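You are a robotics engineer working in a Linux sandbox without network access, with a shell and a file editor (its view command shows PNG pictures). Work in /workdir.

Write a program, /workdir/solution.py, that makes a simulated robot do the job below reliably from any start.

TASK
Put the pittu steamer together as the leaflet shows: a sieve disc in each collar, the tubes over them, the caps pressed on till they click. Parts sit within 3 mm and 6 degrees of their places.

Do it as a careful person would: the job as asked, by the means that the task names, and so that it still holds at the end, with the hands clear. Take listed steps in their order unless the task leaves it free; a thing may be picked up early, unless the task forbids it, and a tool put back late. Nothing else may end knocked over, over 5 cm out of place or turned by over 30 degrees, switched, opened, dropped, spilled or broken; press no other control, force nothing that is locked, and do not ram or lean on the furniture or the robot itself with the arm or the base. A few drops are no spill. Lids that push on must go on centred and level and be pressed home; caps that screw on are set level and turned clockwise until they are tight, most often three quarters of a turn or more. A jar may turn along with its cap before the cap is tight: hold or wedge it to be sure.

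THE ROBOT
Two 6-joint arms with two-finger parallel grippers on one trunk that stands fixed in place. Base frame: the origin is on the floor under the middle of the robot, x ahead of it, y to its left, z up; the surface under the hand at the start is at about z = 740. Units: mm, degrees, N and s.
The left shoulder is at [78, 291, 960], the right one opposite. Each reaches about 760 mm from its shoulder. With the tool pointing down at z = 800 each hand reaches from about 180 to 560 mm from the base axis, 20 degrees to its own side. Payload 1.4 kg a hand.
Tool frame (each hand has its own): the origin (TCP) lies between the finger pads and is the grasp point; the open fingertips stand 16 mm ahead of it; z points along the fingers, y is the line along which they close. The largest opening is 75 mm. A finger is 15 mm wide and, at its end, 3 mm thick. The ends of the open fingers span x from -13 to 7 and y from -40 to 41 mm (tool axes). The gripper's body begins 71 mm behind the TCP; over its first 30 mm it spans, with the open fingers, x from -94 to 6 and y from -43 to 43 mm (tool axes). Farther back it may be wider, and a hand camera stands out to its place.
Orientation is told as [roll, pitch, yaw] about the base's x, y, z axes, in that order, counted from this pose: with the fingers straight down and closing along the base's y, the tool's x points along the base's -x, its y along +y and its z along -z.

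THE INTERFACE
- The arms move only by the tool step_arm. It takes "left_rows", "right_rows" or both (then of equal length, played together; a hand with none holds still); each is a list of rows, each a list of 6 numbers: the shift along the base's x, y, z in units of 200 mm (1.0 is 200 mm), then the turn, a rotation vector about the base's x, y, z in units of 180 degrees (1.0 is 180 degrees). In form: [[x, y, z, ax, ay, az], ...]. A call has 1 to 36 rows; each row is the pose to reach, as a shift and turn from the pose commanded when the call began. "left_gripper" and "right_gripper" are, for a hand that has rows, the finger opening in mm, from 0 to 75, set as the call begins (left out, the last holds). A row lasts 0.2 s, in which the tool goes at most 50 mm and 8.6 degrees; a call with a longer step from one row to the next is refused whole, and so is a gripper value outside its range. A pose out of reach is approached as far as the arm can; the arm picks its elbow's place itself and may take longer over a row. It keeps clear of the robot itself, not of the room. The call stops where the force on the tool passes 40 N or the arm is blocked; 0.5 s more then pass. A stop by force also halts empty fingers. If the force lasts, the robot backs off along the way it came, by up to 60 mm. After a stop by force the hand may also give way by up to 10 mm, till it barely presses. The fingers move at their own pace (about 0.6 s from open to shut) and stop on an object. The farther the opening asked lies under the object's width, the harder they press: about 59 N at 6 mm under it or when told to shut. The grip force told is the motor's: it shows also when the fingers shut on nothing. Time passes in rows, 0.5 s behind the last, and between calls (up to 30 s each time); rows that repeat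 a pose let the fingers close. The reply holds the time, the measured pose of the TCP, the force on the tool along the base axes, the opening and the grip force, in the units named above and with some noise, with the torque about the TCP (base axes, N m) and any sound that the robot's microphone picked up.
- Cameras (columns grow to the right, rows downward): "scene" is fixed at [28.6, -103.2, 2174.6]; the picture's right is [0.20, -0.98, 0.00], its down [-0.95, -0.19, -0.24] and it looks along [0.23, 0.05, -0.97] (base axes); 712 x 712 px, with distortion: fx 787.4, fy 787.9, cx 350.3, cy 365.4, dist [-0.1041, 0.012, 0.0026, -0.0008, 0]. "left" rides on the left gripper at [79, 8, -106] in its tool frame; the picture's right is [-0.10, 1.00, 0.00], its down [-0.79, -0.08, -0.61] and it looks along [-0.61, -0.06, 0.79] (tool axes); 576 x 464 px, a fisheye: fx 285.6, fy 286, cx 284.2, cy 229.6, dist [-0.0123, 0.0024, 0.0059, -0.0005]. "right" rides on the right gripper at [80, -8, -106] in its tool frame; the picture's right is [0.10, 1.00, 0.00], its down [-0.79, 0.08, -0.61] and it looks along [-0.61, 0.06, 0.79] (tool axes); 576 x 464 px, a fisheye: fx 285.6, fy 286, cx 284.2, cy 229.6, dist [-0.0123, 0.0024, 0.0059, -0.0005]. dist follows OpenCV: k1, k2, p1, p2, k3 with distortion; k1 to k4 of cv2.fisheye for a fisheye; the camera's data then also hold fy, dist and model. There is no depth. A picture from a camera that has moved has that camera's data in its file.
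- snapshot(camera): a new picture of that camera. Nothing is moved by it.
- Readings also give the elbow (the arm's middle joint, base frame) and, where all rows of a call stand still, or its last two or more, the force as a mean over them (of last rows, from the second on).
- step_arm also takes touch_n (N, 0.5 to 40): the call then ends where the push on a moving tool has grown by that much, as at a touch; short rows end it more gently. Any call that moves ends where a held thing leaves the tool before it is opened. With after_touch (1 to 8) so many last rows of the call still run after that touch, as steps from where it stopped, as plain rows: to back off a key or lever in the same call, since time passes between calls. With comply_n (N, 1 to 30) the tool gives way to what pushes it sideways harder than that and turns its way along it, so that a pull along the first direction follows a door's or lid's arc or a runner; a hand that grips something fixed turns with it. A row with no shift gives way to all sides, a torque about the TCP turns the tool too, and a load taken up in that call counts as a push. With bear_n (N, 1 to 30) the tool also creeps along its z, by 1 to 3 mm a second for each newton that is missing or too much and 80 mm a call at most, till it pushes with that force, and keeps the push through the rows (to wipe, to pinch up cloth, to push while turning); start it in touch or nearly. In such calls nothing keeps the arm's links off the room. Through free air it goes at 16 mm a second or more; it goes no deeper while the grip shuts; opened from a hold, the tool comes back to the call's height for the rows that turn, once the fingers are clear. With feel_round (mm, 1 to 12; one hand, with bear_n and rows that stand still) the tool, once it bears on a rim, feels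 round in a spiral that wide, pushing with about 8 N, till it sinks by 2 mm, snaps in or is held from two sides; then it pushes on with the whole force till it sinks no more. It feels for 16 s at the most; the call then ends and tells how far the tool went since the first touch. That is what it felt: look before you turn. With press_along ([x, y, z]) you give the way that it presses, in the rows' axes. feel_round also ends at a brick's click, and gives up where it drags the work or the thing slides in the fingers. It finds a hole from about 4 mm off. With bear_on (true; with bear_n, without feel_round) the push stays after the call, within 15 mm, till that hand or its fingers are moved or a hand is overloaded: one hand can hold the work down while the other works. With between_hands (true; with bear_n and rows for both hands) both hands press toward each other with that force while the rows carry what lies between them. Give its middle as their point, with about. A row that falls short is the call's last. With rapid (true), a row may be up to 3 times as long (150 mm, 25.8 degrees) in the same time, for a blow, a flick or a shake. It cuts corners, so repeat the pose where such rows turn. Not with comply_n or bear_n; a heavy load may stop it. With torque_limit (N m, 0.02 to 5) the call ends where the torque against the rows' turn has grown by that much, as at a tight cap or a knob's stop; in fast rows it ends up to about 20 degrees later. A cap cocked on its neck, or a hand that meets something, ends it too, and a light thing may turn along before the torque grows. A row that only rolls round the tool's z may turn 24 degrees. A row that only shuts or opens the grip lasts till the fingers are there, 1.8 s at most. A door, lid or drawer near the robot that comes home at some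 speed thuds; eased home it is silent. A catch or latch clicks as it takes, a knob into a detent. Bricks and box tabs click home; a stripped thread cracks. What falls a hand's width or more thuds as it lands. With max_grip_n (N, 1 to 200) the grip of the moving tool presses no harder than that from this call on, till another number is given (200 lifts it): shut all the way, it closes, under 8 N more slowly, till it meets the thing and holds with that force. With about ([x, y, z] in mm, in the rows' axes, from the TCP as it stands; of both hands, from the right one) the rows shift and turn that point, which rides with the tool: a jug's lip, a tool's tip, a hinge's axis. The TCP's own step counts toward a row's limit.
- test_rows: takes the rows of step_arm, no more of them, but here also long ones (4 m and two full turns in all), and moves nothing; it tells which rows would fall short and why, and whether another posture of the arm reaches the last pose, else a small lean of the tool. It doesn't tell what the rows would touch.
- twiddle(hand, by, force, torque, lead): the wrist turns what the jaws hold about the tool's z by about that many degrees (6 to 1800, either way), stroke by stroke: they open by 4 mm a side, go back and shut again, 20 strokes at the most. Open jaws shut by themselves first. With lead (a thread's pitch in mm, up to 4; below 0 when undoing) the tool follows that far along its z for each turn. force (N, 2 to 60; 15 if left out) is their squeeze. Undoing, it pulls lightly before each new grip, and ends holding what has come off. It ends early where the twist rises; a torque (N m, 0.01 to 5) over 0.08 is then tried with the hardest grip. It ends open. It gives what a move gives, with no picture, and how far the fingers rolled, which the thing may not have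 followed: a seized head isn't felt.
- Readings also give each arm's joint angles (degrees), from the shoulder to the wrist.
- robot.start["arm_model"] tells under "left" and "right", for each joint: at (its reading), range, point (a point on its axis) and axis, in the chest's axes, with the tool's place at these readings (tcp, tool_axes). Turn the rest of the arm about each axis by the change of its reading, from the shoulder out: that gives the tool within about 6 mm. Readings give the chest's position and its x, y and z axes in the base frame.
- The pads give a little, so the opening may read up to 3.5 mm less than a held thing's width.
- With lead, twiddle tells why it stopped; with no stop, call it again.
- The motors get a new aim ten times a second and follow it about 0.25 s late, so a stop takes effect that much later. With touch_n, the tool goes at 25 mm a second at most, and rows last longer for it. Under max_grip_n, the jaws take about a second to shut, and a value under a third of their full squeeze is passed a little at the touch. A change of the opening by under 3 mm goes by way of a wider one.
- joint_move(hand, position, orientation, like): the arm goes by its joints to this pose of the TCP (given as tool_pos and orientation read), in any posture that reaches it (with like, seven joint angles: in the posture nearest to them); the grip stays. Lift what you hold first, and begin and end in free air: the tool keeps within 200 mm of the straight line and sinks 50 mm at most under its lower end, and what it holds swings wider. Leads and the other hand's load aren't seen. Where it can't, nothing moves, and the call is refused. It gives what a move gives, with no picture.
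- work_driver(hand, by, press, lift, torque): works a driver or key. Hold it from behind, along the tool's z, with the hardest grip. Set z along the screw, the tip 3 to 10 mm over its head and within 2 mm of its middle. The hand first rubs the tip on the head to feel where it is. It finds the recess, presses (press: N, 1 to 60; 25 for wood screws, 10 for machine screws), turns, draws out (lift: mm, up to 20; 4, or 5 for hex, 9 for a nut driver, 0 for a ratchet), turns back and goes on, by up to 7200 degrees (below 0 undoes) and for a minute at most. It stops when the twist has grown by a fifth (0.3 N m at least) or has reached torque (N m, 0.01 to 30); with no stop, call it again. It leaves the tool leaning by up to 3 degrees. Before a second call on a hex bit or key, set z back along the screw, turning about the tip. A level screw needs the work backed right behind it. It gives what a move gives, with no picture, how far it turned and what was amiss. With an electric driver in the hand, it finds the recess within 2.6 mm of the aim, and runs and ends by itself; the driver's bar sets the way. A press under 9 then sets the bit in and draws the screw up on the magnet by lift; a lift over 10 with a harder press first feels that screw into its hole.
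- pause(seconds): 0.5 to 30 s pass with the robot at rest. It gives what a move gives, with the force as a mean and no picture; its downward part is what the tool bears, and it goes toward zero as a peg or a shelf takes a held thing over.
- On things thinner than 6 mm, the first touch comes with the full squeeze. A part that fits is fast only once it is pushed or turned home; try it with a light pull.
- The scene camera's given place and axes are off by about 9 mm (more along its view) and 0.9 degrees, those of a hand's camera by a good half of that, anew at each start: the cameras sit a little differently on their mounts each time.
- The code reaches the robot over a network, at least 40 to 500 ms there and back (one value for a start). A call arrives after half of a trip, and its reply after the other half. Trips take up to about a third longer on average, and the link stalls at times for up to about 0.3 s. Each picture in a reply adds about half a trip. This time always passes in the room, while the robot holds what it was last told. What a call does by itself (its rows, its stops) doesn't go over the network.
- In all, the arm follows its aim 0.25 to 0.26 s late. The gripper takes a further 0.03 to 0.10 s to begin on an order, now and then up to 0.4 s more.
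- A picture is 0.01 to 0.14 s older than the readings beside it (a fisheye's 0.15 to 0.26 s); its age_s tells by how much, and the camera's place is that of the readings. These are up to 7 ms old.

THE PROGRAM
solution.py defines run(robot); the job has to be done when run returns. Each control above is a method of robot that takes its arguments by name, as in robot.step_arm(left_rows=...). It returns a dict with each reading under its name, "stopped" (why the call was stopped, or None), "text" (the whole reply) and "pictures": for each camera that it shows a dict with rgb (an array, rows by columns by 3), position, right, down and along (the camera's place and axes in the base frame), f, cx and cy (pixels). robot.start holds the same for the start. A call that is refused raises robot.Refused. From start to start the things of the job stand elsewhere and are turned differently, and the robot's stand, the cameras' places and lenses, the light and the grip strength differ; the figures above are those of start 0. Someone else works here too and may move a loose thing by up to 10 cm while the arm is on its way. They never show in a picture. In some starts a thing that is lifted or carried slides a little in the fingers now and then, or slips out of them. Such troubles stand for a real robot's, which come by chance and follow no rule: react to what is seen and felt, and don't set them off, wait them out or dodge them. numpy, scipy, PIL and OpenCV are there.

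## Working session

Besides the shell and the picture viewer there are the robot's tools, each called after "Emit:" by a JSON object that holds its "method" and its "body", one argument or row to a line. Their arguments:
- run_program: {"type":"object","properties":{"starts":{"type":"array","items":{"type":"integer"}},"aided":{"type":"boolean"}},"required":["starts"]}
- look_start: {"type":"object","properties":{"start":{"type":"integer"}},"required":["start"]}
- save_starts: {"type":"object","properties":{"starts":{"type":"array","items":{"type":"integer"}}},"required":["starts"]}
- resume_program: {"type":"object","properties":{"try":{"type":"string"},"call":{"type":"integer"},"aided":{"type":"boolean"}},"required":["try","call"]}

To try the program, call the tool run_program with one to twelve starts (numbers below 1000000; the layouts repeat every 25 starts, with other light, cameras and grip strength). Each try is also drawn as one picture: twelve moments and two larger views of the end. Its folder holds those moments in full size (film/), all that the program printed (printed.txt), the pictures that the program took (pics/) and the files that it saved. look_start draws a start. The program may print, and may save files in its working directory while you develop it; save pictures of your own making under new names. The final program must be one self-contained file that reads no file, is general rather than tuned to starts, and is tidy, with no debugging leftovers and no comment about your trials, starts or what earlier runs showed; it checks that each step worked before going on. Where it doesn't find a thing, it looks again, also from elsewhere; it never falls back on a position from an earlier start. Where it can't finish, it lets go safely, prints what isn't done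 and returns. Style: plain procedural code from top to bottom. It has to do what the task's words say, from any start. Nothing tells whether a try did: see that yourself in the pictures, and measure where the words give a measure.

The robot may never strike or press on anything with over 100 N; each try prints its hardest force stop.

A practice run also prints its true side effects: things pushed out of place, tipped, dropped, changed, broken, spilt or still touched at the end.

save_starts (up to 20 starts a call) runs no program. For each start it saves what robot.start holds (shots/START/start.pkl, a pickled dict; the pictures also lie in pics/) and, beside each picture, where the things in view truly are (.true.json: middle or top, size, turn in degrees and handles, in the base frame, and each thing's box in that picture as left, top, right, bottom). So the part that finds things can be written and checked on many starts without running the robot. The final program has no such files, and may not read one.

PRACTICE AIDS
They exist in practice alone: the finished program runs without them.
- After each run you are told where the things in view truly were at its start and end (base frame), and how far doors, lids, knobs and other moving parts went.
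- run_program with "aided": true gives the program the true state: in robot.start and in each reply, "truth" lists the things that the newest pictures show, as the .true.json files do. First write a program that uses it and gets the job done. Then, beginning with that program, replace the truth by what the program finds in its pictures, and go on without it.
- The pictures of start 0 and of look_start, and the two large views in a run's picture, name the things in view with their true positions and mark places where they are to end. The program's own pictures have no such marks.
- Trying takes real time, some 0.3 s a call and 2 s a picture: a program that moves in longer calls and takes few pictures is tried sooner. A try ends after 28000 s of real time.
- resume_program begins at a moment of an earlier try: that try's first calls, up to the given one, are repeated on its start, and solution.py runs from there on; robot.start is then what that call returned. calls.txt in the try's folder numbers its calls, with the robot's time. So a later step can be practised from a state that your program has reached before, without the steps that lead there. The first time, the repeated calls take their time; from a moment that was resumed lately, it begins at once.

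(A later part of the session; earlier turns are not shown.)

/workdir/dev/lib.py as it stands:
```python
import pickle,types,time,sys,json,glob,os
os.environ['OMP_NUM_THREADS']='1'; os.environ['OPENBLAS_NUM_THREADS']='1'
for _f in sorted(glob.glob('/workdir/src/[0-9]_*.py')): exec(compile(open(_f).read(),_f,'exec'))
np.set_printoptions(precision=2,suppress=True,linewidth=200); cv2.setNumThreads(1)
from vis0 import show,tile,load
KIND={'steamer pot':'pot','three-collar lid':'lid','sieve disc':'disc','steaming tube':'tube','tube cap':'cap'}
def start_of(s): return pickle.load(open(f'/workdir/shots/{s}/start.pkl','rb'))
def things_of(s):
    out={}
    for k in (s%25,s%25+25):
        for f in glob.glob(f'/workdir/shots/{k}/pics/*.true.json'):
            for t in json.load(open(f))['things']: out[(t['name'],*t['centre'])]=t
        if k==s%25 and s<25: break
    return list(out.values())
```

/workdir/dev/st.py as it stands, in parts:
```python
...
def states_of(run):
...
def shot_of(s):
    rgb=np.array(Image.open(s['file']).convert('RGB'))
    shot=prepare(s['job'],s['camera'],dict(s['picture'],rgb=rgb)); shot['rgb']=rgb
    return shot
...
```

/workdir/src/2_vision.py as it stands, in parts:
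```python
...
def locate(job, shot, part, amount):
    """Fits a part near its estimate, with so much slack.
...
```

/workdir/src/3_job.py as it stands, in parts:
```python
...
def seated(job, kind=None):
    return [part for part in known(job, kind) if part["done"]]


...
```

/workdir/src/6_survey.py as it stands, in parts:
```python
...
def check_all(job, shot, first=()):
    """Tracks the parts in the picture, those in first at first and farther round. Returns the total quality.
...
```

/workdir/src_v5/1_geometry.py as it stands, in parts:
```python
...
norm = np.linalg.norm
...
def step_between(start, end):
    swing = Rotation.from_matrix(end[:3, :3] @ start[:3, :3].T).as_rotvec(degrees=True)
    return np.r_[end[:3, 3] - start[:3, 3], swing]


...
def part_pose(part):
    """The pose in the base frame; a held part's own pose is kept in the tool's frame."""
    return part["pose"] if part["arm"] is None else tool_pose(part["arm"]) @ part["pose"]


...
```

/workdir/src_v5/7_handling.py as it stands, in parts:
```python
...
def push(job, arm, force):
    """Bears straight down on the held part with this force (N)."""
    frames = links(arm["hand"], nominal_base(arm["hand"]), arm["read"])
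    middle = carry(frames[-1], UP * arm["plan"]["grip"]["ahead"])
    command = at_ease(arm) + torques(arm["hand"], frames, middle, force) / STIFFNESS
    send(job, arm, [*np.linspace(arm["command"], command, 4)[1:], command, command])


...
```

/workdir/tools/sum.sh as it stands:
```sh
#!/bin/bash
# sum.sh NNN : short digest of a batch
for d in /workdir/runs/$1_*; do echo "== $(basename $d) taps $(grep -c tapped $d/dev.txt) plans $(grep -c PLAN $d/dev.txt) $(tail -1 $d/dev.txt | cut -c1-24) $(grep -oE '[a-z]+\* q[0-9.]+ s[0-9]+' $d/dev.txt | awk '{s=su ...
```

```bash
cd /workdir; tools/sum.sh 023 20
```

```text
== 023_start600 taps 10 plans 13 [300 867] cpu 131.884379 lid*s125 tube*s163 
[47 142]   GIVENUP lid [616.59 360.9  740.76]
[47 142] FAILED lid
[58 183] STOPPED stopped in row 30 (left hand): the held thing left the tool; the commanded pose is now the measured one t: 182.9
[59 184]   LOST from the hand lid 0.4
[59 184] FAILED lid
== 023_start601 taps 11 plans 19 [463 1414] cpu 1470.4061 tube*s442 
[156 431] STOPPED stopped in row 11 (right hand): the held thing left the tool; the commanded pose is now the measured one t: 430.
[157 432]   LOST from the hand tube 0.0
[157 432] FAILED tube
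[179 517] hunted tube 0.5375867139378582 [ 450.82 -509.1   772.1 ] 90.85046558021287 68.96961512489355
[185 568] FAILED tube
[207 655] hunted tube 0.526616723968127 [ 450.43 -511.12  771.52] 85.65529837213448 -112.3678623520734
[213 704] FAILED tube
[297 959] FAILED tube
== 023_start602 taps 10 plans 12 [326 864] cpu 125.024394 
== 023_start603 taps 10 plans 12 [293 732] cpu 114.477185 pot*s98 lid*s167 tube*s239 
[117 288]   GIVENUP disc [283.15  -8.37 739.99]
[117 288] FAILED disc
== 023_start604 taps 10 plans 12 [318 841] cpu 117.951136 
== 023_start605 taps 10 plans 11 [296 847] cpu 132.628091 
== 023_start606 taps 13 plans 12 [319 869] cpu 122.181457 
[248 680] FAILED cap
== 023_start607 taps 10 plans 13 [305 824] cpu 128.967330 
[96 252]   GIVENUP disc [438.05 227.44 739.99]
[96 252] FAILED disc
== 023_start608 taps 12 plans 12 [313 874] cpu 124.201978 lid*s272 tube*s348 tube*s85 
[176 476] FAILED tube
== 023_start609 taps 10 plans 13 [333 845] cpu 120.560891 
== 023_start610 taps 10 plans 12 [305 798] cpu 116.863435 
== 023_start611 taps 10 plans 12 [319 889] cpu 121.732961 tube*s73 
```

```bash
cd /workdir; sed -n '/^\[144 /,/^\[186 /p' runs/022_start506/dev.txt | grep -vE "route|settle" | cut -c1-170; grep -nE "sits" runs/022_start506/dev.txt | cut -c1-150
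```

```text
[144 397]   look s 
[144 397] found scene disc [458. 106.] 0.83
[144 397] PLAN disc [431. 158.] -> [382. -85. 835.] left lean 18 yaw -50 cost 14 2
[145 407]   glide l 24 push [ 1.  1.  1. -1. -1.  1.] miss [-0.11  0.18 -0.48  0.57 -0.02 -0.06]
[146 407]   sieve [-0.14  0.34  0.39  0.23  0.36] 25 of 26
[146 407]   sieve [ 0.16 -0.72 -0.59  0.26  0.1 ] 24 of 25
[146 407]   sieve [ 0.38  0.02 -0.27 -0.03 -0.14] 15 of 15
[146 407]   look l disc q0.90 s3 (-0 3 -0 t0)
[147 411]   glide l 10 push [-0.6  1.  -1.  -1.  -0.9 -0.6] miss [-0.05 -0.2   0.21 -0.01  0.07 -0.03]
[148 411]   sieve [ 0.51  0.03 -0.32  1.   -0.26] 21 of 24
[148 411]   sieve [-0.03 -0.31 -0.17  0.29  0.12] 21 of 21
[148 411]   look l disc q0.90 s15 (-0 3 -0 t0)
[149 414]   glide l 2 push [ 0.  0.  0. -1. -1.  0.] miss [ 0.05  0.04 -0.11  0.21  0.17 -0.05]
[150 415]   gripped 10.1 [ 0.2   0.55  0.91 -0.57  0.11 -0.1 ]
[151 418]   glide l 7 push [-0.2 -1.  -1.   1.  -0.1 -0.2] miss [ 0.01  0.16 -0.19  0.26  0.1   0.01]
[152 418]   sieve [ 0.04  0.15  0.05 -0.28  0.19] 18 of 21
[152 418]   sieve [-0.02 -0.62 -0.47  0.53  0.11] 24 of 25
[152 418]   sieve [ 3.17 -2.96 -3.58 -0.05 -0.99] 13 of 18
[152 418]   look l disc* q0.90 s1 t0.7 (0 1 -1 t0)
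[153 426]   glide l 25 push [ 1.   1.  -1.   1.  -1.   0.3] miss [ 0.06  0.11 -0.06 -0.08 -0.1  -0.04]
[154 426]   sieve [ 0.04  0.24  0.27  0.07 -0.22] 18 of 19
[154 426]   look l disc* q0.90 s0 t0.4 (-0 1 -2 t1) | lid q0.86 s40 (1 1 -3 t3)
[155 429]   glide l 6 push [-0.1  1.   1.  -1.   1.   0.8] miss [ 0.03 -0.03  0.14 -0.   -0.17 -0.11]
[156 429]   sieve [-0.15  0.16  1.07  0.62  0.54] 18 of 21
[156 429]   look l disc* q0.90 s0 t0.2 (0 2 -2 t0) | lid q0.81 s10 (1 1 -3 t3)
[156 429]   line 0 [ 1.56 -1.13] gap 9.2 tilt 1.11 0.72
[157 432]   glide l 2 push [ 0.  0.  0. -1.  1.  0.] miss [-0.03  0.09 -0.22  0.44 -0.04 -0.03]
[157 432]   line 1 [ 0.67 -1.  ] gap 9.5 tilt 1.05 0.81
[158 434]   glide l 2 push [ 0.  0.  0. -1.  0.  0.] miss [ 0.01 -0.14  0.24 -0.44  0.01  0.01]
[158 434]   line 2 [-0.71  0.7 ] gap 9.5 tilt 0.52 0.72
[159 436]   glide l 2 push [0. 0. 0. 1. 0. 0.] miss [ 0.05  0.11 -0.2   0.21  0.01  0.05]
[159 436]   line 3 [0.42 0.08] gap 9.8 tilt 0.85 0.8
[160 439]   glide l 9 push [0. 1. 0. 0. 0. 0.] miss [-0.01 -0.87  0.01 -0.02  0.08 -0.  ]
[160 439]   tapped [0. 0.] [-0.58  0.72  2.35]
[161 441]   glide l 4 push [ 0.1  1.   1.  -1.   0.   0.1] miss [-0.02 -0.19 -0.87  1.01 -0.1  -0.02]
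[162 443]   pushed 5 [-0.62  1.12  1.78] False
[165 449]   glide l 7 push [-1.  -1.  -1.   1.  -0.3 -1. ] miss [ 0.15  0.27  0.04 -0.15  0.04  0.15]
[166 449]   look l lid q0.80 s2 (1 1 -3 t3)
[166 449]   sieve [-0.31  1.37 -1.14  6.99  3.29] 25 of 29
[166 449]   sits disc [-0.39  0.66  1.77  2.04  1.17  0.01]
[168 459]   glide l 36 push [-1. -1.  1.  1.  1. -1.] miss [-0.27 -0.57  0.05 -0.15  0.04 -0.25]
[169 459]   look s 
[169 459]   hole 0.66
[169 459] PLAN disc [459. 107.] -> [472. -88. 836.] left lean 33 yaw -43 cost 20 4
[170 467]   glide l 25 push [ 1.  1.  1. -1. -1.  1.] miss [ 0.23  0.1   0.04 -0.3   0.15  0.24]
[171 467]   sieve [-0.85  0.67  0.96  0.53 -0.03] 22 of 22
[171 467]   sieve [ 0.21 -0.48 -0.49  0.48 -0.22] 22 of 22
[171 467]   look l disc q0.90 s2 (-0 2 -0 t0)
[172 472]   glide l 12 push [-0.5  1.  -1.  -1.  -0.7 -0.5] miss [ 0.1   0.25 -0.19 -0.39 -0.01  0.02]
[173 472]   sieve [-0.17  0.21  0.29  0.13 -0.12] 21 of 21
[173 472]   sieve [-0.07  0.09  0.11  0.09  0.33] 19 of 19
[173 472]   look l disc q0.90 s1 (-0 2 -0 t0)
[174 474]   glide l 2 push [0. 0. 0. 1. 1. 0.] miss [ 0.05 -0.01  0.08 -0.22  0.03 -0.04]
[175 476]   gripped 10.2 [ 0.47 -0.07 -0.33  0.13 -0.18  0.1 ]
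[176 479]   glide l 8 push [-0.3 -1.  -1.   1.  -0.2 -0.2] miss [0.01 0.09 0.02 0.34 0.   0.01]
[177 479]   sieve [-0.65  0.63  0.7  -0.11 -0.13] 16 of 19
[177 479]   sieve [-0.03  0.08  0.11  0.36  0.23] 22 of 22
[177 479]   look l disc* q0.90 s0 t1.0 (0 1 -0 t0)
[182 487] DROPPED disc from [475.  21. 889.] opening 0.1 [([369.0, 58.0, 751.0], 0), ([382.0, -87.0, 851.0], 3), ([491.0, 54.0, 751.0], 128)]
[182 487]   glide l 25 push [ 1.  1. -1.  1. -1. -1.] miss [ -9.41 -16.38  23.87  -6.73   0.19   0.13]
[182 487]   LOST from the hand disc 0.1
[182 487] FAILED disc
[183 494]   glide l 28 push [-1. -1.  1.  1.  1. -1.] miss [ 0.29 -0.11 -0.17 -0.08  0.14 -0.02]
[184 494]   look s 
[184 494]   hole 0.67
[185 501]   glide l 16 push [ 1.  1. -1. -1. -1. -1.] miss [-0.16  0.08 -0.03  0.23  0.1   0.05]
[186 501]   look l 
171:[127 355]   sits lid [-0.97  0.69  2.49  1.32  0.48  0.43]
238:[166 449]   sits disc [-0.39  0.66  1.77  2.04  1.17  0.01]
453:[290 860]   sits disc [ 1.09 -1.1  -1.05  0.23  0.16 -0.01]
```

```bash
cd /workdir; sed -n '/^\[100 /,/^\[131 /p' runs/022_start506/dev.txt | grep -vE "route|settle|sieve" | cut -c1-170; grep -h "sits lid" runs/02[0123]*/dev.txt | cut -c1-100 | awk '{$1="";$2="";print}' 
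```

```text
[100 298]   look s 
[100 298] PLAN lid [572. 269.] -> [426. -59. 814.] left lean 18 yaw -64 cost 11 4
[101 306]   glide l 31 push [ 1.  1. -1. -1.  1.  1.] miss [-0.07 -0.3   0.67 -0.52  0.17 -0.05]
[102 306]   look l lid q0.87 s1 (-0 2 -0 t0)
[103 310]   glide l 10 push [-1.  1. -1. -1. -1. -1.] miss [ 0.04 -0.1   0.28 -0.39 -0.03 -0.12]
[104 310]   look l lid q0.83 s5 (-0 2 0 t0)
[105 312]   glide l 2 push [0. 0. 0. 1. 1. 0.] miss [ 0.05 -0.01 -0.02 -0.18  0.01 -0.05]
[106 314]   gripped 48.5 [ 0.34 -0.69 -0.44  0.34 -0.28 -0.31]
[107 317]   glide l 7 push [ 0. -1. -1.  1.  0.  0.] miss [ 0.07  0.53 -0.24  0.48  0.08  0.01]
[108 317]   look l lid* q0.84 s0 t0.4 (0 1 0 t1)
[109 324]   glide l 25 push [ 1. -1.  1. -1. -1. -1.] miss [ 0.02  0.11  0.65 -0.27 -0.02  0.35]
[110 324]   look l lid* q0.82 s207 t1.5 (0 1 1 t2) | pot ?
[111 324]   look r pot q0.82 s5 (-2 5 0 t0)
[112 328]   glide l 5 push [ 1.  1.  1. -1.  1. -1.] miss [-0.1   0.06 -0.15  0.3  -0.25  0.08]
[113 328]   look l lid* q0.83 s18 t0.4 (-1 2 0 t1) | pot ?
[113 328]   line 0 [ 2.06 -2.27] gap 9.2 tilt 1.39 0.79
[114 330]   glide l 2 push [ 0.  0.  0. -1.  0.  0.] miss [ 0.04 -0.01  0.03 -0.07 -0.05  0.09]
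[114 330]   line 1 [0.34 0.54] gap 9.7 tilt 0.76 0.77
[115 332]   glide l 2 push [0. 0. 0. 0. 1. 0.] miss [-0.    0.07 -0.13  0.14 -0.08 -0.1 ]
[115 332]   line 2 [-0.03  0.43] gap 9.7 tilt 0.75 0.81
[116 335]   glide l 9 push [0. 1. 0. 0. 0. 0.] miss [ 0.07 -0.95  0.04 -0.22  0.1  -0.02]
[116 335]   tapped [0. 0.] [-0.24 -0.41  6.2 ]
[117 338]   glide l 5 push [ 0. -1.  0.  0.  0.  0.] miss [-0.13  0.41  0.02  0.   -0.15 -0.06]
[118 338]   look l lid* q0.84 s23 t0.4 (0 2 0 t2) | pot ?
[118 338]   line 0 [-0.63  0.72] gap 5.2 tilt 1.01 1.2
[119 340]   glide l 3 push [ 0. -1.  1. -1.  0.  0.] miss [-0.    0.54 -0.34  0.19  0.09  0.07]
[119 340]   line 1 [-0.25  0.25] gap 5.2 tilt 0.12 0.15
[120 343]   glide l 8 push [0. 1. 0. 0. 0. 0.] miss [ 0.11 -0.76 -0.14 -0.14 -0.04 -0.15]
[120 343]   tapped [0. 0.] [ 0.37 -0.46  5.23]
[121 346]   glide l 5 push [ 0.1  1.   1.  -1.   0.   0.1] miss [ 0.06 -0.55 -0.85  1.15  0.07  0.06]
[122 347]   pushed 5 [ 0.07 -0.46  4.29] False
[123 349]   pushed 9 [-0.11 -1.24  4.24] False
[126 355]   glide l 7 push [-1. -1. -1.  1. -1. -1.] miss [ 0.18  0.26 -0.7   0.27  0.01  0.18]
[127 355]   look l pot ?
[127 355]   sits lid [-0.97  0.69  2.49  1.32  0.48  0.43]
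[129 365]   glide l 35 push [-1. -1.  1.  1.  1.  1.] miss [-0.33 -0.68 -0.01 -0.1   0.2  -0.14]
[130 365]   look s 
[130 365] PLAN disc [442. 384.] -> [382. -85. 835.] left lean 18 yaw -50 cost 15 2
[131 373]   glide l 23 push [-1.   1.   1.  -1.  -1.   0.2] miss [-0.02 -0.06 -0.08  0.44 -0.09  0.1 ]
  sits lid [ 0.05 -0.08 0.1 -0.01 0.04 -0.05]
  sits lid [-0.02 0. 0.06 -0.09 -0.09 0.01]
  sits lid [ 0.2 -0.13 -0.01 -0.1 -0.15 -0.08]
  sits lid [ 0.38 -0.62 -0.37 -0.04 -0.05 -0.03]
  sits lid [ 0.16 -0.15 -0.03 -0.09 -0.16 -0.06]
  sits lid [ 0.2 -0.21 -0.02 -0.05 -0. -0.25]
  sits lid [ 0.18 -0.29 -0.05 -0.04 0.01 0.04]
  sits lid [ 0.13 -0.05 -0.01 -0.1 -0.13 -0.03]
  sits lid [ 0.08 -0.22 0.05 -0.01 -0.19 0.06]
  sits lid [ 0.13 -0.01 -0.09 -0.09 -0.14 -0.03]
  sits lid [ 0.03 0.01 0.01 -0.04 -0.16 0.04]
  sits lid [ 0.1 -0.18 0.03 -0.04 -0.15 -0.01]
  sits lid [-0.13 0.03 0.18 -0. -0.16 0.02]
  sits lid [ 0.06 -0.08 0.23 -0. -0.02 0.02]
  sits lid [ 0.23 -0.25 -0.2 -0.11 -0.1 0. ]
  sits lid [-0.01 0.07 0.23 -0.06 -0.11 0.08]
  sits lid [ 0.11 -0.2 0.04 -0.25 -0.05 0. ]
  sits lid [-0.02 -0.13 0.08 -0.07 -0.1 -0.06]
  sits lid [ 0.41 -0.48 -0.2 -0.06 -0.04 0.17]
  sits lid [ 0.13 -0.12 -0.15 -0.12 -0.07 0.04]
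  sits lid [-0.35 0.22 0.44 -0.05 -0.05 0.02]
  sits lid [-0.22 0.54 0.22 -0.29 -0.08 0.11]
  sits lid [ 0.27 -0.09 -0.18 -0.08 -0.16 -0.01]
  sits lid [ 0.16 -0.1 0.07 -0.09 -0.23 -0.04]
  sits lid [ 0.19 -0.29 -0.23 -0.14 -0.03 0.01]
  sits lid [ 0.06 -0.07 -0.01 -0.02 -0.16 0.01]
  sits lid [ 0.22 -0.07 0.22 -0.07 -0.08 -0.05]
  sits lid [ 0.47 -0.81 0.08 0.13 -0.03 0.05]
  sits lid [-0.05 0.18 0.12 -0.07 -0.08 0.05]
  sits lid [-0.41 0.24 0.62 -0.05 -0.1 -0.01]
  sits lid [-0.97 0.69 2.49 1.32 0.48 0.43]
  sits lid [ 0.39 -0.75 -0.39 -0.12 -0.12 0.02]
  sits lid [ 0.14 -0.05 0.17 -0.05 -0.17 0.01]
  sits lid [ 0.22 -0.18 -0.02 -0.1 -0.14 -0.06]
  sits lid [-0.01 -0.01 0.21 -0.09 -0.14 -0.01]
  sits lid [-0.26 0.24 0.37 -0.01 -0.04 0.02]
  sits lid [ 0.14 -0.25 -0.16 -0.1 -0.02 0.01]
  sits lid [ 0.05 -0. 0. -0.01 -0.15 0.02]
  sits lid [-0.06 -0.04 0.05 -0.14 -0.05 0.01]
  sits lid [-0.16 -0.02 0.26 0.01 -0.07 0.04]
  sits lid [-0.06 0.18 0.21 -0.05 -0.11 0.07]
  sits lid [-0.23 0.07 0.42 -0.09 -0.06 0.06]
  sits lid [ 0.2 -0.1 -0.07 -0.09 -0.21 -0.1 ]
  sits lid [ 0.1 -0.34 -0.15 -0.14 -0.17 0.01]
  sits lid [ 0.22 -0.02 -0.14 -0.11 -0.22 -0. ]
  sits lid [ 0.26 -0.18 -0.1 -0.1 -0.18 -0.12]
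  sits lid [-0.16 -0. 0.33 -0.08 -0.12 -0.02]
  sits lid [ 0.2 -0.17 -0.06 -0.15 -0.11 0.05]
```

```bash
cd /workdir; sed -n '/^\[14[0-9] /,/^\[300 /p' runs/023_start601/dev.txt | grep -vE "route|settle|sieve|hole|glide|  line|look . $" | cut -c1-170
```

```text
[141 388]   pushed 5 [-0.78  1.37  0.36] False
[145 395]   look l lid q0.83 s2
[145 395]   sits disc [-1.09  1.75  1.64  0.09  0.63  0.01]
[147 404] PLAN tube [ 470. -437.] -> [450. -76. 824.] right lean 18 yaw 30 cost 7 1
[149 413]   look r tube q0.76 s3
[151 419]   look r tube q0.72 s2
[153 424]   gripped 59.8 [ 0.17 -0.   -2.18 -0.17 -0.01 -0.02]
[155 427]   look r tube* q0.73 s0 t0.2
[156 431] STOPPED stopped in row 11 (right hand): the held thing left the tool; the commanded pose is now the measured one t: 430.9
left_tool_pos: [257.5, 343.0, 1056.5]
left_orientation: [0.1, -21.7, 11.9]
left_ft_force: [-0.3, 0.1, -0.2]
left_wrist_torque: [0.03, 0.0, 0.0]
left_gripper_width: 30.8
left_grip_force: 0.0
left_joint angles: [-12.2, -22.4, 0.0, 104.8, 75.9, 89.9, -0.4]
left_elbow: [-18.7, 282.7, 1203.4]
ri
[157 432]   LOST from the hand tube 0.0
[157 432] FAILED tube
[161 446]   look l tube MISSED q0.29 s0
[168 471]   look l tube MISSED q0.20 s0
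[179 517] hunted tube 0.5375867139378582 [ 450.82 -509.1   772.1 ] 90.85046558021287 68.96961512489355
[179 517] PLAN tube [ 428. -567.] -> [ 450. -290.  740.] right lean 50 yaw 31 cost 53 14
[181 555]   look r tube q0.60 s6
[183 561]   look r tube MISSED q0.31 s6
[183 561]   gripped 74.7 [ 0.44 -1.46  1.54 -0.15  0.06 -0.17]
[185 568] FAILED tube
[189 584]   look l tube MISSED q0.28 s0
[196 609]   look l tube MISSED q0.23 s0
[207 655] hunted tube 0.526616723968127 [ 450.43 -511.12  771.52] 85.65529837213448 -112.3678623520734
[207 655] PLAN tube [ 474. -453.] -> [ 450. -290.  740.] right lean 125 yaw 91 cost 197 131
[209 692]   look r tube q0.32 s2
[211 698]   look r tube MISSED q0.23 s2
[211 698]   gripped 74.7 [-1.77  0.16  1.25  0.14 -0.14 -0.25]
[213 704] FAILED tube
[215 712] PLAN tube [ 472. -453.] -> [ 450. -290.  740.] right lean -92 yaw -89 cost 220 127
[217 721]   look r tube q0.69 s10
[219 725]   look r tube q0.78 s12
[220 728]   gripped 60.0 [ 1.21 -0.29  0.65 -0.06  0.06 -0.12]
[222 731]   look r tube* q0.56 s1 t89.2
[225 745]   look r tube* q0.64 s0 t89.5
[228 754]   pushed 5 [  1.35 -62.53  27.22] False
[232 761]   look r tube q0.75 s136
[234 769] PLAN tube [ 479. -352.] -> [ 490. -450.  740.] right lean 65 yaw -49 cost 99 18
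[236 781]   look r tube q0.59 s2
[238 786]   look r tube q0.52 s2
[240 791]   gripped 58.6 [-0.55  0.29  1.98  0.6   0.35 -0.05]
[242 794]   look r tube* q0.53 s2 t91.5
[245 806]   look r tube* q0.35 s18 t1.4
[248 816]   pushed 5 [ 3.2   0.23 -1.23] False
[252 825]   look r tube q0.45 s4
[255 836] PLAN tube [ 370. -197.] -> [450. -74. 825.] right lean 18 yaw 30 cost 16 1
[257 843]   look r tube q0.78 s1
[259 849]   look r tube q0.73 s2
[261 854]   gripped 58.1 [ 0.32  0.14 -2.08  0.28 -0.02  0.03]
[263 857]   look r tube* q0.71 s0 t0.3
[266 870]   look r tube* q0.69 s1 t0.9 | lid q0.88 s1
[266 870]   sits disc [ 0.62 -0.24 -0.93  0.14 -2.93  0.03]
[268 876]   look r tube* q0.67 s0 t0.1 | lid q0.70 s3
[277 896]   tapped [0. 0.] [-0.69 -0.66  9.44]
[279 901]   pushed 5 [-0.48 -0.7  -1.46] False
[283 909]   look r lid q0.90 s1
[283 909]   sits tube [ 0.25  0.07  0.04  0.15 -0.2  -0.  ]
[285 918] PLAN tube [ 666. -233.] -> [387. -10. 824.] right lean 39 yaw -23 cost 31 15
[287 928]   look r tube q0.70 s3
[289 935]   look r tube q0.70 s2
[292 942]   gripped 58.4 [ 0.19 -0.14  1.49 -0.06 -0.16 -0.09]
[294 945]   look r tube* q0.75 s442 t0.8
[297 959]   look r tube* q0.73 s0 t0.8 | lid q0.71 s2
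[297 959]   sits disc [ 1.57  0.32 -2.92 -2.7  -8.35  0.06]
[297 959] FAILED tube
```

```bash
cd /workdir; sed -n '/^\[297 /,/^\[385 /p' runs/023_start601/dev.txt | grep -vE "route|settle|hole|glide|  line|look . $" | cut -c1-170; echo ==== 606;  sed -n '/^\[22[0-9] /,/^\[275 /p' runs/023_start606/dev.txt | grep -vE "route|settle|sieve|hole|glide|  line|look . $" | cut -c1-170; echo ==== 608;  sed -n '/^\[15[0-9] /,/^\[200 /p' runs/023_start608/dev.txt | grep -vE "route|settle|sieve|hole|glide|  line|look . $" | cut -c1-170
```

```text
[297 959]   look r tube* q0.73 s0 t0.8 | lid q0.71 s2
[297 959]   sieve [ 2.23 -0.48 -4.55 -2.45 -5.24] 11 of 15
[297 959]   sits disc [ 1.57  0.32 -2.92 -2.7  -8.35  0.06]
[297 959] FAILED tube
[300 970] PLAN tube [ 204. -335.] -> [ 450. -290.  740.] right lean 39 yaw 1 cost 10 6
[302 977]   look r tube* q0.77 s45 t2.7
[305 987]   pushed 5 [ 2.28 -0.13 -0.61] False
[309 996]   look r tube q0.74 s1
[311 1002] PLAN disc [388. -10.] -> [386. -10. 835.] left lean 33 yaw -44 cost 8 4
[313 1011]   sieve [-3.88  2.72  1.11  5.28  4.65] 15 of 23
[313 1011]   look l disc q0.90 s71
[315 1019]   sieve [-0.3   1.17  0.1  -1.74 -2.32] 21 of 24
[315 1019]   look l disc q0.90 s7
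[320 1030]   gripped 10.4 [-0.36 -0.94 -1.71  0.65 -0.87  0.09]
[322 1033]   sieve [-1.43  1.26  0.85  0.56  0.3 ] 17 of 18
[322 1033]   look l disc* q0.90 s1 t1.1
[324 1036]   sieve [-0.11  0.55  0.15  0.26 -0.48] 18 of 19
[324 1036]   look l disc* q0.90 s1 t0.5 | lid q0.85 s4
[326 1040]   sieve [-0.74  0.11  0.42  0.13 -0.52] 18 of 25
[326 1040]   look l disc* q0.90 s2 t0.2 | lid q0.83 s1
[328 1048]   tapped [0. 0.] [-0.65  0.78  0.67]
[330 1052]   pushed 5 [-0.36  0.42  0.2 ] False
[334 1059]   look l lid q0.85 s3
[334 1059]   sieve [-0.59 -0.28 -1.42  1.82  0.87] 24 of 26
[334 1059]   sits disc [-0.04 -0.12  0.8   0.24 -0.19 -0.01]
[336 1067] PLAN tube [ 454. -290.] -> [386. -10. 824.] right lean 18 yaw 42 cost 27 16
[338 1075]   look r tube q0.72 s1
[340 1081]   look r tube q0.73 s2
[341 1083]   gripped 58.1 [-0.14  0.08  1.26 -0.    0.01 -0.01]
[343 1087]   look r tube* q0.72 s0 t0.4
[345 1097]   look r tube* q0.59 s32 t1.2 | lid q0.89 s2
[345 1097]   sieve [ 2.59  0.4   1.95 -4.08  0.02] 18 of 19
[345 1097]   sits disc [ 0.34 -0.77  0.87 -2.2  -0.07  0.02]
[347 1102]   look r tube* q0.73 s43 t3.0 | lid q0.84 s1
[353 1117]   tapped [0. 0.] [-0.86 -0.54  7.14]
[355 1122]   pushed 5 [-1.2  -0.42 -0.2 ] False
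[359 1130]   look r lid q0.87 s3
[359 1130]   sits tube [ 0.11 -0.05 -0.6  -0.17  0.02 -0.  ]
[361 1139] PLAN tube [ 498. -452.] -> [362. -97. 824.] right lean 39 yaw 34 cost 40 9
[363 1147]   look r tube q0.76 s4
[365 1154]   look r tube q0.69 s3
[366 1156]   gripped 58.3 [ 0.1  -0.24  0.13  0.    0.17 -0.16]
[368 1159]   look r tube* q0.68 s0 t0.5
[371 1170]   look r tube* q0.55 s5 t0.9 | lid q0.89 s1
[371 1170]   sieve [ 2.09  2.21 -4.43 -0.17  0.76] 23 of 25
[371 1170]   sits disc [-0.19  0.86  0.14 -0.22  0.12  0.02]
[373 1175]   look r tube* q0.60 s3 t0.6 | lid q0.85 s2
[379 1191]   tapped [0. 0.] [-1.1   0.11  7.65]
[381 1196]   pushed 5 [-1.52  0.83 -1.29] False
[385 1205]   look r lid q0.85 s4
==== 606
[221 607]   look r tube q0.71 s1
[223 614]   look r tube q0.64 s2
[224 616]   gripped 59.0 [ 0.13 -0.01  1.82  0.05 -0.07  0.07]
[226 619]   look r tube* q0.67 s0 t1.1
[229 630]   look r tube* q0.73 s3 t0.4 | lid q0.75 s1
[229 630]   sits disc [ 0.91  0.19  0.04 -0.35 -0.16  0.01]
[231 636]   look r tube* q0.68 s5 t0.4 | lid q0.78 s0
[238 653]   tapped [0. 0.] [-0.29 -0.3   7.7 ]
[240 657]   pushed 5 [-0.49 -0.75 -1.16] False
[244 666]   look r lid q0.78 s3
[244 666]   sits tube [ 0.07  0.01  0.68  0.43 -0.36  0.  ]
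[246 672] PLAN cap [ 400. -249.] -> [417.  -7. 938.] right lean 26 yaw 39 cost 6 2
[248 680]   look r cap q0.79 s791
[248 680] FAILED cap
[250 687] PLAN cap [ 522. -373.] -> [417.  -7. 938.] right lean 26 yaw 39 cost 6 2
[252 697]   look r cap q0.82 s0
[254 701]   look r cap q0.73 s0
[255 703]   gripped 18.3 [-0.07  1.12  0.91  0.08 -0.01 -0.07]
[257 706]   look r cap* q0.73 s0 t0.3
[259 716]   look r cap* q0.65 s0 t0.2 | tube q0.55 s1
[261 720]   look r cap* q0.69 s0 t0.6 | tube q0.54 s1
[263 726]   tapped [0. 0.] [-0.56  0.98  3.45]
[265 730]   pushed 6 [ 0.01  1.11 -1.71] True
[269 737]   look r tube q0.52 s5
[271 745] PLAN cap [ 386. -354.] -> [482. -69. 939.] right lean 26 yaw 29 cost 10 5
[273 753]   look r cap q0.81 s0
[275 758]   look r cap q0.77 s1
==== 608
[150 404] PLAN tube [ 527. -409.] -> [451. -29. 825.] right lean 18 yaw 35 cost 9 3
[152 414]   look r tube q0.76 s3
[154 419]   look r tube q0.75 s2
[155 421]   gripped 58.3 [-0.03 -0.75  0.08  0.03  0.09 -0.26]
[157 424]   look r tube* q0.77 s348 t1.0
[159 434]   look r tube* q0.74 s0 t0.9 | lid q0.70 s5
[161 440]   look r tube* q0.75 s0 t0.0 | lid q0.83 s2
[164 449]   tapped [0. 0.] [ 1.16  0.98 21.48]
[166 452]   look r tube* q0.72 s85 t2.9 | lid q0.73 s1
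[169 461]   tapped [0. 0.] [-0.95 -1.28  5.86]
[171 466]   pushed 5 [-1.48 -1.38  3.15] False
[172 467]   pushed 9 [-1.76 -1.43  2.01] False
[176 476]   look r lid q0.81 s10
[176 476]   sits tube [-0.29 -0.27  3.23  0.39 -0.55  0.  ]
[176 476] FAILED tube
[179 486] PLAN tube [451. -29.] -> [384.  31. 824.] right lean 26 yaw 46 cost 26 2
[181 500]   look r tube q0.71 s4
[183 505]   look r tube q0.81 s4
[185 510]   gripped 58.3 [-0.24 -1.17  0.99  0.06 -0.39 -0.01]
[187 513]   look r tube* q0.78 s1 t0.4
[189 519]   look r tube* q0.81 s4 t0.2 | lid q0.85 s1
[189 519]   sits disc [-0.17  0.6   0.27  0.84 -0.8   0.01]
[191 524]   look r tube* q0.79 s4 t0.6 | lid q0.81 s1
[193 532]   tapped [0. 0.] [-1.31 -0.88  4.68]
[195 536]   pushed 5 [-0.94 -0.33  0.04] False
[199 544]   look r lid q0.86 s1
[199 544]   sits tube [-0.31 -0.34  1.26  0.26 -0.29  0.  ]
```

```bash
cd /workdir; cat > dev/k1.py <<'EOF'
import glob,re,sys,numpy as np,collections
np.set_printoptions(precision=1,suppress=True,linewidth=200)
R=collections.defaultdict(list)
num=lambda s:[float(x) for x in re.findall(r'-?\d+\.?\d*(?:e-?\d+)?',s[s.index('[',3):] if False else s)]
for f in sorted(glob.glob('/workdir/runs/0'+sys.argv[1]+'_*/dev.txt')):
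    kind=None;taps=[];push=[]
    def flush():
        if kind and taps and push: R[kind].append((f.split('/')[-2],at,taps[:],push[:],sit))
    sit=None;at=0
    for l in open(f):
        if ' PLAN ' in l:
            flush(); kind=l.split()[3]; taps=[];push=[];sit=None;at=l.split()[0]
        elif 'tapped' in l: taps.append(float(re.findall(r'\[([^\]]*)\]',l)[-1].split()[2]))
        elif 'pushed' in l: push.append(float(re.findall(r'\[([^\]]*)\]',l)[-1].split()[2]))
        elif 'sits '+str(kind) in l and push and sit is None:
            m=re.findall(r'\[([^\]]*)\]',l); sit=[float(x) for x in m[1].split()] if len(m)>1 else l.split()[-1]
    flush()
for k,v in R.items():
    t=np.array([x[2][-1] for x in v]); p=np.array([x[3][-1] for x in v]); P=(0,5,50,90,95,99,100)
    print(k,len(v),'last tap',np.percentile(t,P),'final push',np.percentile(p,P))
    print('   rejected taps',np.sort([y for x in v for y in x[2][:-1]]))
    s=np.array([x[4] for x in v if isinstance(x[4],list)])
    if len(s): print('   sits xy',np.percentile(np.hypot(s[:,0],s[:,1]),P),'z',np.percentile(s[:,2],P),'tilt',np.percentile(np.hypot(s[:,3],s[:,4]),P),'unseen',len(v)-len(s))
    for x in sorted(v,key=lambda x:-x[3][-1])[:6]: print('     ',*x)
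EOF
python dev/k1.py '[12][0-3,8]'
```

```text
lid 68 last tap [-4.7  0.4  2.3  3.5  3.7  4.9  5.2] final push [-0.9 -0.3  0.5  1.4  1.7  3.2  4.2]
   rejected taps [-4.7 -3.8 -3.8 -3.3 -3.1 -3.1 -3.1 -2.3 -2.3 -2.  -2.   6.2  6.2  7.8]
   sits xy [0.  0.  0.2 0.5 0.7 1.  1.2] z [-0.4 -0.2  0.   0.3  0.4  1.4  2.5] tilt [0.  0.  0.1 0.2 0.2 0.8 1.4] unseen 8
      022_start506 [100 [6.2, 5.23] [4.29, 4.24] [-0.97, 0.69, 2.49, 1.32, 0.48, 0.43]
      012_start5 [20 [-2.0, -2.0, -2.3, -2.3, -3.1, -3.1, -3.8, -3.8, -3.3, -3.3] [2.7] None
      020_start304 [64 [3.57] [2.07] [-0.02, 0.0, 0.06, -0.09, -0.09, 0.01]
      022_start500 [70 [2.87] [1.72] [0.19, -0.29, -0.23, -0.14, -0.03, 0.01]
      018_start203 [100 [2.43] [1.61] [-0.06, 0.05, 0.18, -0.06, -0.05, 0.06]
      012_start17 [20 [-3.1, -3.1] [1.6] None
disc 236 last tap [-2.4 -0.2  0.5  1.   1.5  2.6  3. ] final push [-2.  -1.1 -0.1  0.6  1.9  4.6  5.3]
   rejected taps [-2.4 -1.6 -0.9 -0.9 -0.9 -0.8 -0.8  0.1  0.2  0.2  0.3  0.5  0.5  0.6  0.8  0.8  0.9  0.9  0.9  1.   2.   2.5  2.5  2.9  2.9  3.   3.1  3.2  3.2  3.2  3.3  3.3  3.4  3.6  3.6  3.7  3.8  3.9  3.9
  3.9  4.   4.   4.2  4.5  4.5  4.8  6.7  7.1]
   sits xy [0.1 0.2 0.6 1.4 1.6 2.4 4.5] z [-1.1  0.1  0.8  1.3  1.8  2.1  2.1] tilt [0.  0.1 0.5 0.9 1.1 1.6 2.4] unseen 58
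      012_start13 [46 [0.9, 0.9] [5.3] None
      012_start5 [95 [0.3, 0.3] [5.1] None
      012_start5 [73 [-2.4, -2.4] [4.8] None
      012_start13 [95 [0.9, 0.9, -0.9, -0.9, 0.5, 0.5, 0.8, 0.8, 0.2, 0.2, -0.8, -0.8, 2.9, 2.9, 2.5, 2.5, 0.1, 0.1] [4.1] None
      012_start17 [71 [2.0, 2.0] [3.8] None
      012_start17 [47 [1.0, 1.0] [3.7] None
tube 186 last tap [-3.1  4.7  7.7  9.   9.6 10.4 10.9] final push [-3.1 -2.  -0.3  0.6  1.2  6.7  9.3]
   rejected taps [-3.1 -1.9 -1.7 -1.7 -1.6 -0.9 -0.9  0.8  0.8 15.4 16.7 17.  17.  17.2 21.5]
   sits xy [0.  0.1 0.3 0.6 0.8 1.  1.2] z [-0.6 -0.1  0.8  1.7  2.   2.8  3.2] tilt [0.  0.1 0.4 0.7 0.8 1.5 4. ] unseen 18
      012_start17 [189 [-0.9, -0.9, -1.7, -1.7, -1.9, -1.9] [3.6, 9.3] None
      012_start17 [129 [-1.6, -1.6] [-0.7, 6.9] None
      012_start17 [153 [0.8, 0.8, -3.1, -3.1] [4.6, 6.7] None
      018_start203 [197 [9.62] [2.37] [-0.14, -0.24, 0.89, 0.15, -0.33, -0.0]
      023_start608 [150 [21.48, 5.86] [3.15, 2.01] [-0.29, -0.27, 3.23, 0.39, -0.55, 0.0]
      018_start219 [266 [7.93] [1.85] [0.03, -0.2, 1.05, 0.14, -0.55, 0.0]
cap 183 last tap [-4.1  0.2  1.5  3.3  3.9  5.3  7.3] final push [-8.4 -3.4 -1.9 -0.7 -0.  22.1 23.7]
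   rejected taps [-4.1 -2.5  0.2  9.4 10.2 11.1 12.7]
      012_start17 [230 [0.2, 0.2] [0.2, 7.4, 12.3, 17.0, 23.7] None
      012_start17 [287 [-4.1, -4.1] [1.8, 5.2, 13.7, 17.8, 22.3] None
      012_start17 [259 [-2.5, -2.5] [3.1, 7.6, 13.9, 17.8, 22.0] None
      018_start217 [275 [2.05] [0.47] None
      020_start318 [307 [2.82] [0.21] None
      021_start316 [585 [1.41] [0.18] None
```

```bash
cd /workdir/dev; cat > k2.py <<'EOF'
# disc checks from afar (arrive): measured offset against its own uncertainty
from st import *
for run in sys.argv[1:]:
    for s in states_of(run):
        if s['caller']!='still_held' or len(s['first'])<2 or s['first'][0]['kind']!='tube': continue
        job=s['job']; tube=s['first'][0]
        if part_pose(tube)[2,3]<875: continue
        shot=shot_of(s); check_all(job,shot,s['first'])
        for d in seated(job,'disc'):
            if norm((d['pose']-part_pose(tube))[:2,3])<20:
                d['done']=False; fit=locate(job,shot,d,2.0); d['done']=True
                if fit: print(run,s['i'],step_between(d['pose'],fit['pose'])[:5],np.sqrt(np.diag(fit['noise']))[:5])
                else: print(run,s['i'],fit)
EOF
python k2.py 023_start60{0,1,2,3,4,5} > /tmp/a.txt & python k2.py 023_start60{6,7,8,9} 023_start61{0,1} > /tmp/b.txt; wait; cat /tmp/a.txt /tmp/b.txt
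```

```text
023_start600 164 [ 0.08  1.05  0.23 -0.53 -0.3 ] [0.61 0.6  1.15 0.75 0.74]
023_start600 193 [ 0.88  0.75 -0.26 -0.07  0.27] [0.31 0.83 1.33 1.43 0.95]
023_start600 216 [ 0.19  1.18 -0.02 -0.47  0.65] [0.57 0.62 1.24 0.85 0.87]
023_start601 266 [ 0.62 -0.24 -0.93  0.14 -2.93] [0.69 0.51 1.4  1.14 1.42]
023_start601 297 [ 1.57  0.32 -2.92 -2.7  -8.35] [1.01 0.44 1.52 2.2  4.41]
023_start601 345 [ 0.34 -0.77  0.87 -2.2  -0.07] [0.64 0.74 1.75 1.67 2.09]
023_start601 371 [-0.19  0.86  0.14 -0.22  0.12] [0.75 0.61 1.08 0.61 0.82]
023_start602 168 [-0.07  0.21  0.3  -0.39 -1.21] [0.62 0.6  1.23 1.2  1.25]
023_start602 190 [ 0.18 -0.99  0.54 -0.82 -0.95] [0.31 0.82 1.6  2.6  1.75]
023_start602 231 [ 0.01 -0.83  0.23  0.32  0.19] [0.36 0.81 1.27 1.31 0.9 ]
023_start603 152 [-0.41 -0.25 -0.17 -0.54  0.1 ] [0.69 0.74 1.26 0.85 0.87]
023_start603 173 [-0.28 -0.6   1.95 -0.52  0.49] [0.28 0.84 1.37 1.15 0.91]
023_start603 198 [-0.92  0.06  0.8  -0.09 -0.23] [0.6  0.72 1.3  0.9  1.05]
023_start604 177 [-0.49 -0.    0.65  0.67 -1.52] [0.64 0.6  1.38 1.56 1.46]
023_start604 201 [ 0.49  0.33 -0.07  0.34  0.1 ] [0.33 0.83 1.28 0.96 0.76]
023_start604 226 [ 1.09  0.47 -0.52  0.36 -0.47] [0.63 0.65 1.32 0.97 1.1 ]
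023_start605 156 [ 0.3   0.62  0.74  0.44 -0.25] [0.7  0.49 1.25 1.06 1.32]
023_start605 179 [ 0.56  1.1  -0.22  0.93 -0.76] [0.6  0.58 1.24 1.05 1.14]
023_start605 208 [ 0.49 -0.32  0.25 -0.65  0.29] [0.53 0.72 1.08 0.74 0.69]
023_start606 177 [ 1.11  0.41  0.16 -0.22 -0.47] [0.75 0.47 1.28 0.93 1.34]
023_start606 203 [ 1.27 -0.16  0.02  0.03 -0.45] [0.66 0.59 1.29 1.18 1.15]
023_start606 229 [ 0.91  0.19  0.04 -0.35 -0.16] [0.57 0.75 1.12 0.7  0.73]
023_start607 153 [ 1.78 -2.56  0.34 -0.03  0.04] [0.69 0.56 1.09 0.73 0.78]
023_start607 177 [ 0.33 -0.93  0.23 -0.99 -0.13] [0.58 0.7  1.09 0.77 0.67]
023_start607 221 [-0.7   0.63  0.51 -0.36  0.15] [0.43 0.75 1.27 0.99 0.87]
023_start608 159 None
023_start608 189 [-0.17  0.6   0.27  0.84 -0.8 ] [0.58 0.65 1.27 1.1  1.13]
023_start608 211 [-0.44 -0.    0.32 -0.38 -0.44] [0.47 0.7  1.24 1.07 1.06]
023_start608 232 [ 0.3   1.15  0.04  0.13 -0.15] [0.68 0.62 1.09 0.67 0.71]
023_start609 175 [ 0.88 -0.36 -0.92 -0.25 -0.05] [0.66 0.44 1.34 1.4  1.54]
023_start609 203 [ 0.3   0.08  0.05 -2.27 -1.14] [0.79 0.41 1.1  1.07 0.86]
023_start609 248 [ 0.39 -0.1   0.36 -0.3  -0.83] [0.54 0.68 1.13 0.82 0.8 ]
023_start610 163 [ 1.63  1.03 -0.59 -0.26 -0.71] [0.7  0.52 1.13 0.77 0.82]
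023_start610 186 [ 1.12  0.94  0.11 -0.22  0.28] [0.62 0.58 1.22 0.84 0.96]
023_start610 214 [-0.18  0.24  0.49  0.52  0.32] [0.49 0.69 1.12 0.8  0.76]
023_start611 182 [ 0.04  0.36 -0.41  0.99 -0.5 ] [0.63 0.55 1.38 1.56 1.56]
023_start611 209 [ 0.34 -0.49  0.45  0.47 -0.74] [0.36 0.81 1.51 2.39 1.75]
023_start611 232 [-0.01  0.15  0.34 -0.08  0.2 ] [0.37 0.78 1.24 1.27 1.01]
```

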